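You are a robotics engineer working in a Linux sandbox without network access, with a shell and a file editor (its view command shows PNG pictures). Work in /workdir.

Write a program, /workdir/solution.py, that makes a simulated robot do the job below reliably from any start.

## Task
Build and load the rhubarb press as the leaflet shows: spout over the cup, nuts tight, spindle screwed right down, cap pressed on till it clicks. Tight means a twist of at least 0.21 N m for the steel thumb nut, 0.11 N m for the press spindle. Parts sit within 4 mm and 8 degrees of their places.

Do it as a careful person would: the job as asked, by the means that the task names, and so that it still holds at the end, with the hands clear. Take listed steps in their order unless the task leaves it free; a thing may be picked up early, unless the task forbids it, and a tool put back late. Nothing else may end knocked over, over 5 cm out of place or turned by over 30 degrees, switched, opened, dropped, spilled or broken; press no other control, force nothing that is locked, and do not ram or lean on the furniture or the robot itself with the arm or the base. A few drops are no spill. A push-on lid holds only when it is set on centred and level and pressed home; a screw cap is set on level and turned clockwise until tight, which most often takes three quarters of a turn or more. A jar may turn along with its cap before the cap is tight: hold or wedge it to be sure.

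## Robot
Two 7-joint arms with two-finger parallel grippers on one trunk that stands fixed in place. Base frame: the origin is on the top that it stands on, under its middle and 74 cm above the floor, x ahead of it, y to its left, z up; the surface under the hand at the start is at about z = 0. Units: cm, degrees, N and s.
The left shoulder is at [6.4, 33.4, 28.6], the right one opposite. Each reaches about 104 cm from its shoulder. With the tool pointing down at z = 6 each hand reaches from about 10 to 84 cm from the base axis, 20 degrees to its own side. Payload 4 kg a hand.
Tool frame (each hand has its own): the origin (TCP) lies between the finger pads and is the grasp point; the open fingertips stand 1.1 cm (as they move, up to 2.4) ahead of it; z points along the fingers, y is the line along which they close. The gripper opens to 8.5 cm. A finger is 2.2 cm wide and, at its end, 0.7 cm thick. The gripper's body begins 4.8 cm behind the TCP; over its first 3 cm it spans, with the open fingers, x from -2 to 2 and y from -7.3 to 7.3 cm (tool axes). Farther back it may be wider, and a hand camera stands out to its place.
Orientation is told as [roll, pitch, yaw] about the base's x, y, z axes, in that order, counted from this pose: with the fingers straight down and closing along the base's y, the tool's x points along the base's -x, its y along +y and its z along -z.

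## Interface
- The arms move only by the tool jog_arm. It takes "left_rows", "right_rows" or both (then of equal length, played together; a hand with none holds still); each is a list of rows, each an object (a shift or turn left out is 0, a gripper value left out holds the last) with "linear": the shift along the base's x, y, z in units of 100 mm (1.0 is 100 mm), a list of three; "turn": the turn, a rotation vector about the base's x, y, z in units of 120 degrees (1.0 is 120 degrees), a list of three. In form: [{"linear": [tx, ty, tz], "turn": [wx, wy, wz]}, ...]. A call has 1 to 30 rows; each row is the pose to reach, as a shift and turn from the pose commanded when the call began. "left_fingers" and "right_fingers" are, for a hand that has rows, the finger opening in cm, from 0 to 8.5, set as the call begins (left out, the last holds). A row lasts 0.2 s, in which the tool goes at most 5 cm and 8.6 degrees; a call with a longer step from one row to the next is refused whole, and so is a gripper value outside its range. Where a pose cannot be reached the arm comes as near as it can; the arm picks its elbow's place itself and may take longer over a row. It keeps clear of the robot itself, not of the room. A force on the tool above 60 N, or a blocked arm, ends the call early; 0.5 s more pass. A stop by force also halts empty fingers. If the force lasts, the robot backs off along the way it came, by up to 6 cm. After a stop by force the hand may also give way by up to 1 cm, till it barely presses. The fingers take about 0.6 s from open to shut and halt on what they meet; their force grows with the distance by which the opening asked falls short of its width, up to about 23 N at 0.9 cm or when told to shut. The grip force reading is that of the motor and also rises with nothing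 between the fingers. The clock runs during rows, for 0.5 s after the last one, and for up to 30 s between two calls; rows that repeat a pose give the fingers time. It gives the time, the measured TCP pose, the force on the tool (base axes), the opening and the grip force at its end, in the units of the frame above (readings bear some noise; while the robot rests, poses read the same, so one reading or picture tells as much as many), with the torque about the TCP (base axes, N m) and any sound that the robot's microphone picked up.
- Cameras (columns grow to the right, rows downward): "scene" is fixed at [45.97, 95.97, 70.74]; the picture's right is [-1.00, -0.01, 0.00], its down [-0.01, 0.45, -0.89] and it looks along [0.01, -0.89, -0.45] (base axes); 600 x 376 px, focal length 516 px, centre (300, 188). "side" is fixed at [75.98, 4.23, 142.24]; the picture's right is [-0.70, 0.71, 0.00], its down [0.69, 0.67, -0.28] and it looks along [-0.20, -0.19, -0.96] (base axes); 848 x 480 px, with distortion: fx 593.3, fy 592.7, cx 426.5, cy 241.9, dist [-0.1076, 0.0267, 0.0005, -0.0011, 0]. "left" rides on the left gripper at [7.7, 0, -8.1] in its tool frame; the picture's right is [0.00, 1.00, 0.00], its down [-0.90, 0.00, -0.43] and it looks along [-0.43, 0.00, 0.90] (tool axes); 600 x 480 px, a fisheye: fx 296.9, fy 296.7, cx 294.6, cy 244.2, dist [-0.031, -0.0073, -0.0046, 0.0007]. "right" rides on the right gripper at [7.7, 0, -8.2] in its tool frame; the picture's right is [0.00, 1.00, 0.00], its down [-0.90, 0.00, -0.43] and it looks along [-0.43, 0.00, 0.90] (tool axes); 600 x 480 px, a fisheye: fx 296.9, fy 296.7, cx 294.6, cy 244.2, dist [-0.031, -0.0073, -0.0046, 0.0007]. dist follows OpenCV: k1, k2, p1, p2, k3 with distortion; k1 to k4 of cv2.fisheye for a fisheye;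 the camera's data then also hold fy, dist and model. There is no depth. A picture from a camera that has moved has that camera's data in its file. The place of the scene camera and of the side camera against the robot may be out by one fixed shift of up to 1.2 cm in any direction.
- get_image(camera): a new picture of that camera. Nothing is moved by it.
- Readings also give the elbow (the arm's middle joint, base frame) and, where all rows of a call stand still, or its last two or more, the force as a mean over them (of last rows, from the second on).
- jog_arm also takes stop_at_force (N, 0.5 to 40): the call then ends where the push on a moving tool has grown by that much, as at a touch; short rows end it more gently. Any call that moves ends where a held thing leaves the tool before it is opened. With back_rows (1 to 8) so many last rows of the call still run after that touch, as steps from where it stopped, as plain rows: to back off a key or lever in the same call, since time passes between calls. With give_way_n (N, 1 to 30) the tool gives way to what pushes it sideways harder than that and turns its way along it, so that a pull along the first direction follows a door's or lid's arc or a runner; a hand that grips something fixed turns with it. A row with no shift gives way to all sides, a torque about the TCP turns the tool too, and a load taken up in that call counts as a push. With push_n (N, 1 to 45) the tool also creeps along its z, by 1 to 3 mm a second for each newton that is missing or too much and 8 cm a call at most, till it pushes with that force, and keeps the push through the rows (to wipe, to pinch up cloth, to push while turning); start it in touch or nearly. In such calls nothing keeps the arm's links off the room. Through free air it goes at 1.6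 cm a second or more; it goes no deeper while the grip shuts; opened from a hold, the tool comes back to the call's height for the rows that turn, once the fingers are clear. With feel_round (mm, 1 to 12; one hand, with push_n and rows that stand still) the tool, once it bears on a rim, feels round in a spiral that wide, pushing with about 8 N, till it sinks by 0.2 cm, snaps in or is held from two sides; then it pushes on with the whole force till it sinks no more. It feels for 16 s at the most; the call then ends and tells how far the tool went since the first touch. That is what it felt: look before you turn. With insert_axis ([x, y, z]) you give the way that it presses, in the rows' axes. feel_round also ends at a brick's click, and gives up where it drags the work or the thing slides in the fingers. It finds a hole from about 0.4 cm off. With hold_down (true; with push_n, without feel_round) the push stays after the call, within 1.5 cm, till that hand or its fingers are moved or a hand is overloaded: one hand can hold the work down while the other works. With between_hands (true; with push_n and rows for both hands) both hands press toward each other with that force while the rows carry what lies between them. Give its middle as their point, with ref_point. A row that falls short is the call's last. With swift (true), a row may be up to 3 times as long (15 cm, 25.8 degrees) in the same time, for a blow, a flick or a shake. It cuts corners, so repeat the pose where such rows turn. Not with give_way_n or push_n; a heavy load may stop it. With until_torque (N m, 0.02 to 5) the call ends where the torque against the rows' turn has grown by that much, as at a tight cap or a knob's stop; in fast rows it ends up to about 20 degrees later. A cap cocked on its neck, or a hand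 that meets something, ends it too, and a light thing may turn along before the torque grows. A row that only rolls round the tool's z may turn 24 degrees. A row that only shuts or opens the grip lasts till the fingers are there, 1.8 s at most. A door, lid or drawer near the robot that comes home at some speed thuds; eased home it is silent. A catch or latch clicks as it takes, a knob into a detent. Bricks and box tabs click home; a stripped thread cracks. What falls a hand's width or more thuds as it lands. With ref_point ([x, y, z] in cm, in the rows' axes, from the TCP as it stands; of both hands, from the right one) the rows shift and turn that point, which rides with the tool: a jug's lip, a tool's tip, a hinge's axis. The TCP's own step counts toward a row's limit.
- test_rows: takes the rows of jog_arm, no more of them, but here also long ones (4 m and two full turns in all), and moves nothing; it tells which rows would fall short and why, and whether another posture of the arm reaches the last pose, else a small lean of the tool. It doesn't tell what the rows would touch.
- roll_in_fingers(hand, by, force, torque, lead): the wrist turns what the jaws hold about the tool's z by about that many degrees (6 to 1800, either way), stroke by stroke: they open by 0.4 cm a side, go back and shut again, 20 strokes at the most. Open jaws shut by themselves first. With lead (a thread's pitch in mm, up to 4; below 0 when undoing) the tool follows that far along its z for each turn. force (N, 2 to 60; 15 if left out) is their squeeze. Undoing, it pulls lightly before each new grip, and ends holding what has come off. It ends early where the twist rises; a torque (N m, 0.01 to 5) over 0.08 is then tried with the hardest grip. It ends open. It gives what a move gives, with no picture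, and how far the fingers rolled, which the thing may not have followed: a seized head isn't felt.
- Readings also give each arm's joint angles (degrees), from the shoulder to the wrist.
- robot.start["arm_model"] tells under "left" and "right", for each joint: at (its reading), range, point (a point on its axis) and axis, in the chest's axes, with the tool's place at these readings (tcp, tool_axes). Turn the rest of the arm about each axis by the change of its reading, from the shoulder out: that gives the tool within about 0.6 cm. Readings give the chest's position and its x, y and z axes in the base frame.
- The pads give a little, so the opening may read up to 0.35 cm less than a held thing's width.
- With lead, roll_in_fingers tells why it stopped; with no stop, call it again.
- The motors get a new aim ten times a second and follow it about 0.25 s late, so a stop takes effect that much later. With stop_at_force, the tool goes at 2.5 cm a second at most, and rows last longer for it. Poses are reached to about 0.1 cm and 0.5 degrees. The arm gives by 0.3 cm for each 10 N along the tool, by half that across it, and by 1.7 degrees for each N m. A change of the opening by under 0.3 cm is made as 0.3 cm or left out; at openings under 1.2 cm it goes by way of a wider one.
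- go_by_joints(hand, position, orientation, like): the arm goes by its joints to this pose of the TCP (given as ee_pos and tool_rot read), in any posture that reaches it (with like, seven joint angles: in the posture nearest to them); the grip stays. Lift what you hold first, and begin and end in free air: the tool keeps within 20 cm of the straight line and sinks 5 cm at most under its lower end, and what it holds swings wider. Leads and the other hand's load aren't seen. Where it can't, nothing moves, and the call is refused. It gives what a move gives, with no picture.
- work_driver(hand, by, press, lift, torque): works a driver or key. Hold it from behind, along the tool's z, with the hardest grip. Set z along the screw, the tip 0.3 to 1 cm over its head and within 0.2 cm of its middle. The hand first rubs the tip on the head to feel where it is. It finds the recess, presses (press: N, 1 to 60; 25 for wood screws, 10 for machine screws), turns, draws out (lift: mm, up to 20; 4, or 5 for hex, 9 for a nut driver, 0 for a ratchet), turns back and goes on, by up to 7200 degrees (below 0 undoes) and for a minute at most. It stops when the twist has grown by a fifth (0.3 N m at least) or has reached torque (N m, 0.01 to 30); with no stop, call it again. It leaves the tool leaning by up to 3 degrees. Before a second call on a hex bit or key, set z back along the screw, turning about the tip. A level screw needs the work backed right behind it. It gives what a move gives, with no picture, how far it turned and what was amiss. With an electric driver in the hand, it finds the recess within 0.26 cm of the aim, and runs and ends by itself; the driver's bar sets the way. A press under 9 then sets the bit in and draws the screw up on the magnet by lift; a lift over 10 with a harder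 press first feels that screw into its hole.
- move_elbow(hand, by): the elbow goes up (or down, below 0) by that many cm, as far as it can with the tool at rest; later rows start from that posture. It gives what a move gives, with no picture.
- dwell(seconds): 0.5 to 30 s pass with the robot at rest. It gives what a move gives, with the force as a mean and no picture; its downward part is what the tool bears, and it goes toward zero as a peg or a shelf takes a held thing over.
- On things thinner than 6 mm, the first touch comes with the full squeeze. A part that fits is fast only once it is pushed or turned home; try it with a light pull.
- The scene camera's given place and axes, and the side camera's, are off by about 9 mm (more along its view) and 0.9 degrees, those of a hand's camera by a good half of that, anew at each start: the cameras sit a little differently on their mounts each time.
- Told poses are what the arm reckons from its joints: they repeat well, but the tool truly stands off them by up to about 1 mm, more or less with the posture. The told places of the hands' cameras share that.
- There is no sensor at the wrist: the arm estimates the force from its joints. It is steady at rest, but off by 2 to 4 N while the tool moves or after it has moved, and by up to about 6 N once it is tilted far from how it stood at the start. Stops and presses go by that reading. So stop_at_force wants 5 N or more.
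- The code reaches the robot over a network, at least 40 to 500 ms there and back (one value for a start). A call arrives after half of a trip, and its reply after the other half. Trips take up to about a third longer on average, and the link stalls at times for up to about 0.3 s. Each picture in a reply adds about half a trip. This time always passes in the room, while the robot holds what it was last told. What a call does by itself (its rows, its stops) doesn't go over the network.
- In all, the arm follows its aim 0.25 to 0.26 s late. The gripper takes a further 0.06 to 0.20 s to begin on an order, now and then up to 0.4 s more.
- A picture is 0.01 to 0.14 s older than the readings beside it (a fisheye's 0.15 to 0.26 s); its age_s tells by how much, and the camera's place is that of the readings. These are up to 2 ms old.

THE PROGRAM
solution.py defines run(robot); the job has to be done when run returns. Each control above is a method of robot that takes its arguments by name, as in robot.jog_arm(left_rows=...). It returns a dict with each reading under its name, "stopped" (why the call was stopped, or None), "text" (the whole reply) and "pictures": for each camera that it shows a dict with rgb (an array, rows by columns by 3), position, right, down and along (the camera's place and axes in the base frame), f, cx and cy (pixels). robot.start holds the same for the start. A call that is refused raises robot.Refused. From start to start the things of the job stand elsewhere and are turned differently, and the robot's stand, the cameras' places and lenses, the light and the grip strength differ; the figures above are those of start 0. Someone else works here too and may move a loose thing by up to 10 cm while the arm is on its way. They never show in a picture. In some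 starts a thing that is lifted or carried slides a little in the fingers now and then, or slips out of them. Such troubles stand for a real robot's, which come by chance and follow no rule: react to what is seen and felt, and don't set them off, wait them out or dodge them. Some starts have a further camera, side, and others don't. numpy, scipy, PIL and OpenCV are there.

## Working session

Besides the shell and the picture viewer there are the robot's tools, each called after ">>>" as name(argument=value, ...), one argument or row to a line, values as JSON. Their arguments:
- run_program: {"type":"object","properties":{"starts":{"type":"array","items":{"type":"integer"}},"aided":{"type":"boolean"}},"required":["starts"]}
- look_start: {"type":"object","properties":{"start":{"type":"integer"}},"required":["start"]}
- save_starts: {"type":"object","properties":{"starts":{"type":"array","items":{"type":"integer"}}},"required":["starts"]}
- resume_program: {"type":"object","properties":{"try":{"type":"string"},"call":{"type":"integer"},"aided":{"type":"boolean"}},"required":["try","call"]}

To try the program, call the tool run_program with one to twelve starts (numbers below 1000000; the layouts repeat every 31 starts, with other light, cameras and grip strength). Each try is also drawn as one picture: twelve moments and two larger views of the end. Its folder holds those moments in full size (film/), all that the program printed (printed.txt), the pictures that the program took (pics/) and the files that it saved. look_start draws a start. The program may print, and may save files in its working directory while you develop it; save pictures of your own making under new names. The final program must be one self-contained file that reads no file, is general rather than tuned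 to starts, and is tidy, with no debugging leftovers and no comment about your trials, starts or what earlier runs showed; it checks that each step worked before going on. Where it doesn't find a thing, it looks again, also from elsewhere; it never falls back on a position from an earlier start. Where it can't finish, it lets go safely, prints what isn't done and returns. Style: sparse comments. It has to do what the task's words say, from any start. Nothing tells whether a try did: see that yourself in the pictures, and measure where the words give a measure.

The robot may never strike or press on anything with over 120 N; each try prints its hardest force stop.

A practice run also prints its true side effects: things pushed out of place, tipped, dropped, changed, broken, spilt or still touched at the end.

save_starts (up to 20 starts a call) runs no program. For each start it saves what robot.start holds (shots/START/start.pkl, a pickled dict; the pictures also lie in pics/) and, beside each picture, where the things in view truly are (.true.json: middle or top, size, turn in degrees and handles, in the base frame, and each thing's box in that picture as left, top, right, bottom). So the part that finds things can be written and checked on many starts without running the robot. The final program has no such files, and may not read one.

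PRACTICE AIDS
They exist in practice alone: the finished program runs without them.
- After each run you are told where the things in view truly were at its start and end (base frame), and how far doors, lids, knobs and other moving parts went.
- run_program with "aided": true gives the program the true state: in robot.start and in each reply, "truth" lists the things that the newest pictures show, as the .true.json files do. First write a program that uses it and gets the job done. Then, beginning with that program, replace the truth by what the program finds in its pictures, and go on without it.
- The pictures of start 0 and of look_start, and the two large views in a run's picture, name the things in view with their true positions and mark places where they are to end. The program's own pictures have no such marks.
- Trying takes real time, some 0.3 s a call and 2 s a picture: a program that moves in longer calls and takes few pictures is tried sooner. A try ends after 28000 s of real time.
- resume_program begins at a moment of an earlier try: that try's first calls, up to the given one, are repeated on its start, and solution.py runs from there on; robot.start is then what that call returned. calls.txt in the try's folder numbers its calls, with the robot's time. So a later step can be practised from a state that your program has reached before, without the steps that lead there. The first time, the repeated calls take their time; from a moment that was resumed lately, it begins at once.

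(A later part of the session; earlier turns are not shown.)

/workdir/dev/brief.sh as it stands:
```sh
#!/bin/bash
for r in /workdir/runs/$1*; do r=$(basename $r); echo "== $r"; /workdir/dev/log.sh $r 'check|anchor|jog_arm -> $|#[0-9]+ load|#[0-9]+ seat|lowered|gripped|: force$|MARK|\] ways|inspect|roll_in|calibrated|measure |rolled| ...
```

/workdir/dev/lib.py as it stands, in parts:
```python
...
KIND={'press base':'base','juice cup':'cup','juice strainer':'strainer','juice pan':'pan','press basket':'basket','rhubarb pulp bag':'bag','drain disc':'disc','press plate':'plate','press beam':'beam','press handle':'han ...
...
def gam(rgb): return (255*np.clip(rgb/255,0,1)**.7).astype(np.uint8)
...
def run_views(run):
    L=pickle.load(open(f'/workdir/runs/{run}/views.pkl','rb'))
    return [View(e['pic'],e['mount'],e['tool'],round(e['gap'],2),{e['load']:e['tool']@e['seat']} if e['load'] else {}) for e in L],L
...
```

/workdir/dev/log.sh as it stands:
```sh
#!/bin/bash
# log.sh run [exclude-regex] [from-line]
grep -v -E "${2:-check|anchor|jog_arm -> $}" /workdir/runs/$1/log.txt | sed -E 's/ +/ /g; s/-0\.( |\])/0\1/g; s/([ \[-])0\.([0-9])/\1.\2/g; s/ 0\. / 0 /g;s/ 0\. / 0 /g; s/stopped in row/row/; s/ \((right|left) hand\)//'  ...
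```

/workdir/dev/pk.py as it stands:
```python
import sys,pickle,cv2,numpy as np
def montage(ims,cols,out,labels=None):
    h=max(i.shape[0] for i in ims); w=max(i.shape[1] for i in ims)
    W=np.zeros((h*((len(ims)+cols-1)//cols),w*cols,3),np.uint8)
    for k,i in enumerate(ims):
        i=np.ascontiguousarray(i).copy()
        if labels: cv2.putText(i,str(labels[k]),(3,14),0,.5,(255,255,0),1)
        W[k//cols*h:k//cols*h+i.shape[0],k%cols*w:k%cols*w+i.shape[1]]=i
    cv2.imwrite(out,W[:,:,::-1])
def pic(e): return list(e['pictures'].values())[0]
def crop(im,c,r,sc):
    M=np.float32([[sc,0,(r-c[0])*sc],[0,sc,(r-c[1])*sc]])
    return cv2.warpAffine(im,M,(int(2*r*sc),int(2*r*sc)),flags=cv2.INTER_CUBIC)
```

>>> run_program(
  starts=[35,57,58,59,60,61],
  aided=true,
)

```text
start 35: the program ran to its end; ended at 975 s after 370 calls; force stops 0; side effects: pr nut is still touched; picture: runs/035_start35/film.png
truly, at the start (base frame, cm): press base middle [42.8, 47.0, 9.2], turned -135.0 degrees; juice cup middle [21.1, 39.4, 1.8], turned 98.0 degrees; juice strainer middle [26.6, 55.2, 1.3], turned -120.0 degrees; juice pan middle [54.8, 62.8, 1.1], turned -61.0 degrees; press basket middle [59.3, 84.1, 2.9], turned -35.0 degrees; rhubarb pulp bag middle [61.4, 44.1, 0.9], turned -10.0 degrees; drain disc middle [72.4, 53.5, 0.5], turned 57.0 degrees; rhubarb pulp bag middle [43.1, 71.4, 0.9], turned 109.0 degrees; press plate middle [70.6, 73.2, 1.4], turned 155.0 degrees; press beam middle [17.0, 12.7, 0.9], turned -91.0 degrees; press handle middle [38.2, 19.0, 0.7], turned 33.0 degrees; steel thumb nut middle [30.7, 36.4, 0.8], turned -103.0 degrees; steel thumb nut middle [34.5, 31.9, 0.8], turned -45.0 degrees; press spindle middle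 [28.1, 30.2, 1.5], turned 75.0 degrees; spindle cap middle [14.8, 29.9, 0.9], turned 29.0 degrees; spindle holder middle [29.2, 25.2, 2.3], turned -115.0 degrees
truly, at the end (base frame, cm): press base middle [42.8, 47.0, 9.2], turned -135.0 degrees; juice cup middle [38.7, 51.1, 2.8], turned 39.0 degrees; juice strainer middle [38.8, 51.1, 4.1], turned -134.0 degrees; juice pan middle [44.4, 45.5, 6.7], turned -135.0 degrees; press basket middle [45.2, 44.5, 8.9], turned -5.0 degrees; rhubarb pulp bag middle [45.3, 44.5, 6.9], turned -45.0 degrees; drain disc middle [45.2, 44.5, 8.2], turned 26.0 degrees; rhubarb pulp bag middle [45.1, 44.4, 9.6], turned 45.0 degrees; press plate middle [45.3, 44.4, 11.9], turned -160.0 degrees; press beam middle [45.3, 44.5, 16.7], turned 45.0 degrees; press handle middle [38.2, 19.0, 0.7], turned 33.0 degrees; steel thumb nut middle [39.4, 38.7, 18.4], turned -142.0 degrees; steel thumb nut middle [51.3, 50.5, 18.9], turned 32.0 degrees; press spindle middle [28.0, 30.1, 1.5], turned 74.0 degrees; spindle cap middle [14.8, 29.9, 0.9], turned 29.0 degrees; rhubarb press leaflet middle [75.3, 30.0, 13.3], turned -132.0 degrees
nut2: the nut2 slipped out of the fingers
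nut2: not where they were: nut2
nut2: not where they were: nut2
nut2: not where they were: nut2
nut2: not where they were: nut2
nut2: not where they were: nut2
nut2: not where they were: nut2
nut2: not where they were: nut2
nut2: the nut2 slipped out of the fingers
nut2: the nut2 does not meet its stud
the nut2 could not be fitted
EXC Trouble('stopped on the way: stopped (left hand): the arm was blocked; the commanded pose is now the measured one') swing:1064 < travel:1081 < <genexpr>:1513 < bring:1513 < set_down:1574 < put_aside:1613

start 57: the program ran to its end; ended at 1274 s after 446 calls; force stops 0; side effects: none; picture: runs/035_start57/film.png
truly, at the start (base frame, cm): press base middle [54.1, -35.7, 9.2], turned 135.0 degrees; juice cup middle [52.7, -13.3, 1.8], turned 108.0 degrees; juice strainer middle [63.1, -22.8, 1.3], turned -75.0 degrees; juice pan middle [75.8, -43.5, 1.1], turned 137.0 degrees; press basket middle [87.8, -50.0, 2.9], turned 143.0 degrees; rhubarb pulp bag middle [67.7, -54.2, 0.9], turned -137.0 degrees; drain disc middle [73.0, -61.3, 0.5], turned 164.0 degrees; rhubarb pulp bag middle [64.0, -70.3, 0.9], turned -33.0 degrees; press plate middle [57.5, -58.7, 1.4], turned 38.0 degrees; press beam middle [31.7, 1.9, 0.9], turned -45.0 degrees; press handle middle [23.5, -19.9, 0.7], turned -36.0 degrees; steel thumb nut middle [44.5, -23.7, 0.8], turned 127.0 degrees; steel thumb nut middle [33.8, -38.9, 0.8], turned -145.0 degrees; press spindle middle [44.0, -8.7, 1.4], turned 45.0 degrees; spindle cap middle [43.6, 1.8, 0.9], turned 107.0 degrees; rhubarb press leaflet middle [30.9, -61.6, 13.3], turned 131.0 degrees
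truly, at the end (base frame, cm): press base middle [54.1, -35.7, 9.2], turned 135.0 degrees; juice cup middle [58.4, -31.5, 2.8], turned 33.0 degrees; juice strainer middle [58.5, -31.5, 4.1], turned -70.0 degrees; juice pan middle [52.6, -37.3, 6.7], turned 136.0 degrees; press basket middle [51.6, -38.2, 8.9], turned 136.0 degrees; rhubarb pulp bag middle [51.6, -38.2, 6.9], turned -134.0 degrees; drain disc middle [51.6, -38.2, 8.2], turned 144.0 degrees; rhubarb pulp bag middle [51.6, -38.2, 9.6], turned -45.0 degrees; press plate middle [51.6, -38.2, 11.9], turned 69.0 degrees; press beam middle [51.7, -38.2, 16.7], turned -45.0 degrees; press handle middle [51.7, -38.2, 19.7], turned -51.0 degrees; steel thumb nut middle [57.5, -44.0, 18.4], turned 40.0 degrees; steel thumb nut middle [45.8, -32.3, 18.4], turned -126.0 degrees; press spindle middle [51.7, -38.2, 17.4], turned 38.0 degrees; spindle cap middle [51.7, -38.2, 21.2], turned 107.0 degrees
strainer: not where they were: strainer
strainer: not where they were: strainer
the press is built and loaded

start 58: the program ran to its end; ended at 262 s after 148 calls; force stops 0; side effects: pr sieve is still touched; pr sieve does not stay where it was left; picture: runs/035_start58/film.png
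truly, at the start (base frame, cm): press base middle [51.2, -37.1, 9.2], turned 42.0 degrees; juice cup middle [59.7, -18.2, 1.8], turned -97.0 degrees; juice strainer middle [30.3, 0.6, 1.3], turned -95.0 degrees; juice pan middle [77.4, -43.3, 1.1], turned 141.0 degrees; press basket middle [90.7, -49.6, 2.9], turned 135.0 degrees; rhubarb pulp bag middle [65.5, -50.0, 0.9], turned 164.0 degrees; drain disc middle [72.1, -74.6, 0.5], turned 51.0 degrees; rhubarb pulp bag middle [67.7, -62.1, 0.9], turned 14.0 degrees; press plate middle [58.5, -56.3, 1.4], turned -40.0 degrees; press beam middle [25.0, -9.3, 0.9], turned 144.0 degrees; press handle middle [18.9, -23.5, 0.7], turned -55.0 degrees; steel thumb nut middle [49.4, -15.5, 0.8], turned 131.0 degrees; steel thumb nut middle [41.9, -25.7, 0.8], turned 65.0 degrees; press spindle middle [40.3, -12.7, 1.4], turned 98.0 degrees; spindle cap middle [45.5, -1.1, 0.9], turned 120.0 degrees; rhubarb press leaflet middle [38.0, -60.8, 13.3], turned 140.0 degrees
truly, at the end (base frame, cm): press base middle [51.2, -37.1, 9.2], turned 42.0 degrees; juice cup middle [55.2, -41.5, 2.8], turned -85.0 degrees; juice strainer middle [31.2, -15.2, 67.6], turned -44.0 degrees; juice pan middle [77.4, -43.3, 1.1], turned 141.0 degrees; press basket middle [90.7, -49.6, 2.9], turned 135.0 degrees; rhubarb pulp bag middle [65.5, -50.0, 0.9], turned 164.0 degrees; drain disc middle [72.1, -74.6, 0.5], turned 51.0 degrees; rhubarb pulp bag middle [67.7, -62.1, 0.9], turned 14.0 degrees; press plate middle [58.5, -56.3, 1.4], turned -40.0 degrees; press beam middle [25.0, -9.3, 0.9], turned 144.0 degrees; press handle middle [18.9, -23.5, 0.7], turned -55.0 degrees; steel thumb nut middle [49.4, -15.5, 0.8], turned 131.0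 degrees; steel thumb nut middle [41.9, -25.7, 0.8], turned 65.0 degrees; press spindle middle [40.3, -12.7, 1.4], turned 98.0 degrees; spindle cap middle [45.5, -1.1, 0.9], turned 120.0 degrees
strainer: no way leads to the strainer's place
strainer: no way leads to the strainer's place
strainer: the strainer slipped out of the fingers
strainer: the strainer is not to be found
strainer: the strainer is not to be found
strainer: the strainer is not to be found
strainer: the strainer is not to be found
strainer: the strainer is not to be found
strainer: the strainer is not to be found
strainer: the strainer is not to be found
the strainer could not be fitted
not done: strainer, pan, basket, bag1, disc, bag2, plate, beam, nut1, nut2, spindle, handle, cap

start 59: the program ran to its end; ended at 388 s after 209 calls; force stops 0; side effects: none; picture: runs/035_start59/film.png
truly, at the start (base frame, cm): press base middle [44.3, -33.4, 9.2], turned 44.0 degrees; juice cup middle [43.2, -7.1, 1.8], turned -134.0 degrees; juice strainer middle [61.1, -22.7, 1.3], turned 86.0 degrees; juice pan middle [69.9, -34.8, 1.1], turned 117.0 degrees; press basket middle [85.5, -41.8, 2.9], turned -100.0 degrees; rhubarb pulp bag middle [66.7, -59.5, 0.9], turned 129.0 degrees; drain disc middle [75.7, -51.1, 0.5], turned -140.0 degrees; rhubarb pulp bag middle [59.5, -43.3, 0.9], turned -31.0 degrees; press plate middle [53.5, -58.0, 1.4], turned -30.0 degrees; press beam middle [6.2, -17.0, 0.9], turned -31.0 degrees; press handle middle [28.4, -20.9, 0.7], turned -135.0 degrees; steel thumb nut middle [41.3, -14.4, 0.8], turned 22.0 degrees; steel thumb nut middle [20.4, -18.3, 0.8], turned -157.0 degrees; press spindle middle [26.2, -4.4, 1.4], turned 137.0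 degrees; spindle cap middle [29.7, 2.8, 0.9], turned 153.0 degrees; rhubarb press leaflet middle [24.1, -56.4, 13.3], turned 139.0 degrees
truly, at the end (base frame, cm): press base middle [44.3, -33.4, 9.2], turned 44.0 degrees; juice cup middle [48.5, -37.7, 2.8], turned -150.0 degrees; juice strainer middle [48.6, -37.7, 4.1], turned 71.0 degrees; juice pan middle [42.9, -31.9, 6.7], turned 43.0 degrees; press basket middle [41.9, -30.9, 8.9], turned -136.0 degrees; rhubarb pulp bag middle [42.0, -31.0, 9.6], turned 134.0 degrees; drain disc middle [42.0, -30.9, 8.2], turned -111.0 degrees; rhubarb pulp bag middle [41.9, -31.0, 6.9], turned -46.0 degrees; press plate middle [42.1, -30.9, 11.9], turned 30.0 degrees; press beam middle [6.2, -17.0, 0.9], turned -31.0 degrees; press handle middle [28.4, -20.9, 0.7], turned -135.0 degrees; steel thumb nut middle [41.3, -14.4, 0.8], turned 22.0 degrees; steel thumb nut middle [20.4, -18.3, 0.8], turned -157.0 degrees; press spindle middle [26.2, -4.4, 1.4], turned 137.0 degrees; spindle cap middle [29.7, 2.8, 0.9], turned 153.0 degrees
beam: no way leads to the beam
beam: no way leads to the beam
beam: no way leads to the beam
beam: no way leads to the beam
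beam: no way leads to the beam
beam: no way leads to the beam
beam: no way leads to the beam
beam: no way leads to the beam
beam: no way leads to the beam
beam: no way leads to the beam
the beam could not be fitted
not done: beam, nut1, nut2, spindle, handle, cap

start 60: the program ran to its end; ended at 1253 s after 430 calls; force stops 0; side effects: none; picture: runs/035_start60/film.png
truly, at the start (base frame, cm): press base middle [44.8, -39.6, 9.2], turned -131.0 degrees; juice cup middle [57.6, -17.8, 1.8], turned 61.0 degrees; juice strainer middle [48.3, -0.9, 1.3], turned -127.0 degrees; juice pan middle [70.0, -31.0, 1.1], turned 89.0 degrees; press basket middle [85.6, -47.5, 2.9], turned 158.0 degrees; rhubarb pulp bag middle [62.4, -49.9, 0.9], turned 111.0 degrees; drain disc middle [73.9, -52.2, 0.5], turned -116.0 degrees; rhubarb pulp bag middle [68.7, -61.6, 0.9], turned 64.0 degrees; press plate middle [53.9, -55.3, 1.4], turned 28.0 degrees; press beam middle [23.7, -17.2, 0.9], turned 115.0 degrees; press handle middle [33.7, 0.7, 0.7], turned 114.0 degrees; steel thumb nut middle [41.7, -23.0, 0.8], turned -36.0 degrees; steel thumb nut middle [33.6, -26.7, 0.8], turned -130.0 degrees; press spindle middle [43.3, -12.3, 1.4], turned 41.0 degrees; spindle cap middle [38.4, 6.3, 0.9], turned -154.0 degrees; spindle holder middle [37.5, -16.2, 2.3], turned 135.0 degrees
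truly, at the end (base frame, cm): press base middle [44.9, -39.6, 9.2], turned -131.0 degrees; juice cup middle [40.4, -35.8, 2.8], turned 36.0 degrees; juice strainer middle [40.4, -35.8, 4.1], turned 143.0 degrees; juice pan middle [46.6, -41.1, 6.7], turned -130.0 degrees; press basket middle [47.6, -42.0, 8.9], turned -176.0 degrees; rhubarb pulp bag middle [47.7, -41.9, 9.6], turned 139.0 degrees; drain disc middle [47.6, -42.0, 8.2], turned -97.0 degrees; rhubarb pulp bag middle [47.7, -42.0, 6.9], turned 49.0 degrees; press plate middle [47.7, -42.0, 11.9], turned 33.0 degrees; press beam middle [47.5, -41.9, 16.7], turned 49.0 degrees; press handle middle [47.5, -41.9, 19.7], turned 136.0 degrees; steel thumb nut middle [42.1, -48.2, 18.4], turned -148.0 degrees; steel thumb nut middle [52.9, -35.6, 18.4], turned 169.0 degrees; press spindle middle [47.5, -41.9, 17.4], turned 139.0 degrees; spindle cap middle [47.5, -41.9, 21.2], turned 154.0 degrees
strainer: the fingers got no proper hold of the strainer
strainer: not where they were: strainer
the press is built and loaded

start 61: the program ran to its end; ended at 1361 s after 463 calls; force stops 0; side effects: none; picture: runs/035_start61/film.png
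truly, at the start (base frame, cm): press base middle [62.7, -28.5, 9.2], turned 133.0 degrees; juice cup middle [63.0, -7.6, 1.8], turned -141.0 degrees; juice strainer middle [50.2, -1.4, 1.3], turned -141.0 degrees; juice pan middle [80.8, -35.4, 1.1], turned 137.0 degrees; press basket middle [95.7, -41.2, 2.9], turned -35.0 degrees; rhubarb pulp bag middle [53.2, -42.7, 0.9], turned -151.0 degrees; drain disc middle [74.1, -51.1, 0.5], turned 179.0 degrees; rhubarb pulp bag middle [83.8, -56.2, 0.9], turned -153.0 degrees; press plate middle [44.6, -34.8, 1.4], turned 46.0 degrees; press beam middle [26.0, -3.4, 0.9], turned -122.0 degrees; press handle middle [39.3, -28.6, 0.7], turned 42.0 degrees; steel thumb nut middle [55.5, -12.1, 0.8], turned 160.0 degrees; steel thumb nut middle [48.4, -16.7, 0.8], turned -96.0 degrees; press spindle middle [34.6, -11.7, 1.4], turned 123.0 degrees; spindle cap middle [48.7, 7.6, 0.9], turned 14.0 degrees; rhubarb press leaflet middle [37.6, -52.2, 13.3], turned 134.0 degrees
truly, at the end (base frame, cm): press base middle [62.7, -28.5, 9.2], turned 133.0 degrees; juice cup middle [67.1, -24.5, 2.8], turned -173.0 degrees; juice strainer middle [67.2, -24.5, 4.1], turned -143.0 degrees; juice pan middle [61.1, -29.9, 6.7], turned 132.0 degrees; press basket middle [60.1, -31.0, 8.9], turned 18.0 degrees; rhubarb pulp bag middle [60.2, -30.8, 9.6], turned -137.0 degrees; drain disc middle [60.0, -30.6, 8.2], turned 152.0 degrees; rhubarb pulp bag middle [60.2, -30.9, 6.9], turned -136.0 degrees; press plate middle [60.2, -31.0, 11.9], turned 15.0 degrees; press beam middle [60.2, -30.9, 16.7], turned 133.0 degrees; press handle middle [60.2, -30.9, 19.7], turned 24.0 degrees; steel thumb nut middle [54.5, -24.8, 18.4],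 turned 138.0 degrees; steel thumb nut middle [65.8, -36.9, 18.4], turned 178.0 degrees; press spindle middle [60.2, -30.9, 17.4], turned -157.0 degrees; spindle cap middle [60.2, -30.9, 21.2], turned -107.0 degrees
the press is built and loaded
```

```bash
cd /workdir; dev/brief.sh 035 150; sed -n '/MARK nut1/,$p' runs/035_start35/log.txt | cut -c1-120 | sed 's/  */ /g' | head -50
```

```text
== 035_start35
[283|p66] go_by_joints -> stopped: the held thing left the tool; the commanded pose is now the measured one
[283|p66] TROUBLE nut2 the nut2 slipped out of the fingers
[284|p66] search nut2 0 False
[286|p67] search nut2 1 False
[290|p69] search nut2 3 False
[296|p72] search nut2 6 [-4.82 .07]
[302|p74] search nut2 2 [-.12 -.03]
[302|p74] TROUBLE nut2 not where they were: nut2
[309|p76] search nut2 2 [ 0 -.03]
[315|p78] search nut2 2 [.07 .01]
[321|p80] search nut2 2 [-.06 0 ]
[327|p82] search nut2 2 [.04 .03]
[333|p84] search nut2 2 [ .02 -.02]
[339|p86] search nut2 2 [-.02 .01]
[343|p87] search nut2 1 [-.05 -.01]
[348|p88] jog_arm -> row 3: the held thing left the tool; the commanded pose is now the measured one
[351|p89] search nut2 1 [ 1.82 -1.58]
[369|p93] TROUBLE nut2 the nut2 does not meet its stud
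[369|p93] GAVE UP the nut2 could not be fitted
[370|p93] go_by_joints -> stops so far: 1 | stopped: the arm was blocked; the commanded pose is now the measured one
[370|p93] EXC Trouble('stopped on the way: stopped: the arm was blocked; the commanded pose is now the measured one') swing:1064 < travel:1081 < <gene
== 035_start57
[47|p16] search strainer 1 [-3.67 2.63]
[47|p16] TROUBLE strainer not where they were: strainer
[51|p17] search strainer 1 [-1.58 1.21]
== 035_start58
[56|p18] TROUBLE strainer no way leads to the strainer's place
[61|p19] jog_arm -> row 17: the held thing left the tool; the commanded pose is now the measured one
[61|p19] TROUBLE strainer the strainer slipped out of the fingers
[62|p19] search strainer 0 False
[64|p20] search strainer 1 False
[68|p22] search strainer 3 False
[74|p25] search strainer 6 False
[74|p25] TROUBLE strainer the strainer is not to be found
[146|p61] GAVE UP the strainer could not be fitted
== 035_start59
[196|p51] stage right beam 1.00 [ 59.92 -54.9 ] 72.91
[197|p51] TROUBLE beam no way leads to the beam
[198|p51] stage right beam 1.00 [ 59.92 -54.9 ] 72.96
[207|p51] GAVE UP the beam could not be fitted
== 035_start60
[54|p17] TROUBLE strainer the fingers got no proper hold of the strainer
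[58|p18] search strainer 1 [-5.83 -.5 ]
[58|p18] TROUBLE strainer not where they were: strainer
== 035_start61
[337|p76] refused it found no way there; nothing moved [ 14.3 23.1 -.6 133.3 125.2 -27.3 123.1] [ 11.09 11.31 5.86 129.54 -21.09 -15.46 14.96]
[338|p76] refused it found no way there; nothing moved [ 14.3 23.1 -.6 133.3 125.2 -27.3 123.1] [ 11.16 10.02 5.86 123.29 -39.15 -8.92 33.45]
[340|p76] refused it found no way there; nothing moved [ 14.4 18.2 -.4 131.3 134.5 -31.9 112.5] [ 11.16 10.02 5.86 123.29 -39.15 -8.92 33.45]
[342|p76] refused it found no way there; nothing moved [ 16.3 13.6 1.9 128.9 140.5 -37.5 105.1] [-16.58 12.68 -10.5 127.92 49.04 -18.53 -34.2 ]
[343|p76] refused it found no way there; nothing moved [ 16.3 13.6 1.9 128.9 140.5 -37.5 105.1] [-16.6 11.42 -10.5 121.65 70.95 -14.83 -57.22]
[272|p64] MARK nut1 466 s
[272|p64] ways nut2 [(4, 0), (5, 0), (8, 0)]
[277|p65] check nut2 0.59 [-0.01 0.04]
[277|p65] check holder 0.81 [-0.03 0.06]
[277|p65] check handle 0.69 [0. 0.09]
[277|p65] check spindle 0.26 [-0.07 0.21]
[280|p65] gripped nut2 2.88 [ 0. -1.1 0.1]
[281|p66]#61 seat nut2 0.64 [-0.06 0.05 -0. -0. -0.01 0. ]
[283|p66] go_by_joints -> stopped (left hand): the held thing left the tool; the commanded pose is now the measured one
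[283|p66] TROUBLE nut2 the nut2 slipped out of the fingers
[284|p66] search nut2 0 False
[286|p67] search nut2 1 False
[290|p69] search nut2 3 False
[296|p72] search nut2 6 [-4.82 0.07]
[296|p72] ways nut2 [(36, 0), (38, 0), (60, 0)]
[299|p73] check nut2 0.32 [-0.19 -0.1 ]
[299|p73] check holder 0.78 [ 0.03 -0.01]
[299|p73] check handle 0.83 [0.01 0.04]
[299|p73] check spindle 0.29 [0.21 0.26]
[299|p73] check cap 0.68 [-0.05 -0.03]
[299|p73] search nut2 1 False
[302|p74] search nut2 2 [-0.12 -0.03]
[302|p74] TROUBLE nut2 not where they were: nut2
[303|p74] ways nut2 [(51, 0), (57, 0), (75, 0)]
[307|p75] check nut2 0.34 [-0.03 -0.07]
[307|p75] check holder 0.75 [0.05 0.01]
[307|p75] check handle 0.83 [ 0.02 -0.01]
[307|p75] check spindle 0.29 [0.25 0.33]
[307|p75] check cap 0.73 [ 0.05 -0. ]
[307|p75] search nut2 1 False
[309|p76] search nut2 2 [ 0. -0.03]
[309|p76] TROUBLE nut2 not where they were: nut2
[310|p76] ways nut2 [(52, 0), (57, 0), (76, 0)]
[313|p77] check nut2 0.33 [ 0.01 -0.04]
[313|p77] check holder 0.75 [0.01 0.01]
[313|p77] check handle 0.79 [0. 0.03]
[313|p77] check spindle 0.31 [0.33 0.3 ]
[313|p77] check cap 0.69 [0.02 0.01]
[313|p77] search nut2 1 False
[315|p78] search nut2 2 [0.07 0.01]
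[315|p78] TROUBLE nut2 not where they were: nut2
[316|p78] ways nut2 [(50, 0), (53, 0), (75, 0)]
[319|p79] check nut2 0.35 [-0.15 -0.04]
[319|p79] check holder 0.74 [-0.05 -0.02]
[319|p79] check handle 0.82 [-0.04 -0.02]
[319|p79] check spindle 0.30 [0.24 0.24]
[319|p79] check cap 0.70 [-0.04 -0.02]
[319|p79] search nut2 1 False
[321|p80] search nut2 2 [-0.06 0. ]
[321|p80] TROUBLE nut2 not where they were: nut2
```

```bash
cd /workdir && cat > dev/tr.py <<'E'
# tr.py run name from to : truth of a thing in pictures, and a montage
exec(open('/workdir/dev/lib.py').read())
run,name,a,b=sys.argv[1],sys.argv[2],int(sys.argv[3]),int(sys.argv[4]); V,L=run_views(run); last=None
for i in range(a-1,min(b,len(L))):
    s=[(t['centre'],t['tilt']) for t in L[i]['truth'] or () if KIND.get(t['name'])==name]
    if s!=last: print(i+1,s)
    last=s
if len(sys.argv)>5: montage([gam(V[int(i)-1].rgb) for i in sys.argv[5:]],3,'/workdir/pics/m1.png',sys.argv[5:])
E
python3 dev/tr.py 035_start35 nut 65 93 73 87 89; sed -n '/^\[343/,$p' runs/035_start35/log.txt | cut -c1-120 | sed 's/  */ /g' | grep -v "check [hcs]"; sed -n '/MARK cup/,/^\[62/p' runs/035_start58/log.txt | cut -c1-120; python3 dev/tr.py 035_start58 strainer 15 22
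```

```text
65 [([39.4, 38.7, 18.4], 0), ([34.5, 31.9, 0.8], 0)]
66 [([39.4, 38.7, 18.4], 0), ([34.4, 31.9, 0.8], 0)]
67 [([39.4, 38.7, 18.4], 0), ([30.2, 32.0, 0.8], 180)]
88 [([39.4, 38.7, 18.4], 0), ([30.1, 32.0, 0.8], 180)]
89 [([39.4, 38.7, 18.4], 0), ([31.6, 30.3, 0.8], 180)]
91 [([39.4, 38.7, 18.4], 0), ([31.6, 30.4, 0.8], 180)]
92 [([39.4, 38.7, 18.4], 0), ([51.0, 50.4, 23.2], 179)]
93 [([39.4, 38.7, 18.4], 0), ([51.1, 50.4, 20.6], 179)]
[343|p87] check nut2 0.35 [-0.06 -0.01]
[343|p87] search nut2 1 [-0.05 -0.01]
[346|p87] gripped nut2 2.76 [ 0.8 -0.1 0. ]
[347|p88]#62 seat nut2 0.43 [ 0.37 0.02 0.01 0. -0. 0. ]
[348|p88] jog_arm -> stopped in row 3 (left hand): the held thing left the tool; the commanded pose is now the measured 
[348|p88] TROUBLE nut2 the nut2 slipped out of the fingers
[349|p88] search nut2 0 False
[351|p89] search nut2 1 [ 1.82 -1.58]
[351|p89] ways nut2 [(17, 0), (52, 0)]
[355|p90] check nut2 0.40 [-0.02 -0.09]
[358|p90] gripped nut2 2.96 [-0.8 -1.5 0.2]
[359|p91]#63 seat nut2 0.36 [-0.03 0. -0. -0. -0. 0. ]
[363|p92]#64 load nut2 0.45 0.36 0.48 False
[363|p92]#65 anchor 0.72 0.35 [-0.05 0.03 0. 0. -0. -0.2 ]
[366|p93]#66 load nut2 0.41 -0.00 0.49 False
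[369|p93] lowered -0.45 [-0.2 -1.5 -1.8]
[369|p93] TROUBLE nut2 the nut2 does not meet its stud
[369|p93] GAVE UP the nut2 could not be fitted
[370|p93] go_by_joints -> stops so far: 1 | stopped (left hand): the arm was blocked; the commanded pose is now the meas
[370|p93] EXC Trouble('stopped on the way: stopped (left hand): the arm was blocked; the commanded pose is now the measu
[48|p16] MARK cup 119 s
[48|p16] ways strainer [(48, 0), (48, 0), (48, 0)]
[51|p17] check strainer 0.81 [-0.06 -0.01]
[51|p17] check beam 0.80 [-0.03 -0.03]
[51|p17] check cap 0.73 [-0.07 -0.  ]
[54|p17] gripped strainer 5.55 [-0.8  0.5  1. ]
[55|p18]#7 seat strainer 0.77 [ 0.01 -0.12 -0.04  0.04 -0.07  0.  ]
[56|p18] TROUBLE strainer no way leads to the strainer's place
[57|p18] TROUBLE strainer no way leads to the strainer's place
[60|p19]#8 load strainer 0.77 -0.06 0.79 False
[61|p19] jog_arm -> stopped in row 17 (right hand): the held thing left the tool; the commanded pose is now the measured
[61|p19] TROUBLE strainer the strainer slipped out of the fingers
[62|p19] search strainer 0 False
15 [([30.3, 0.6, 1.3], 0)]
18 [([30.3, 0.5, 1.3], 1)]
19 [([30.8, 1.5, 8.3], 1)]
20 [([30.2, 0.4, 18.1], 42)]
21 [([30.2, 0.5, 22.1], 42)]
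```

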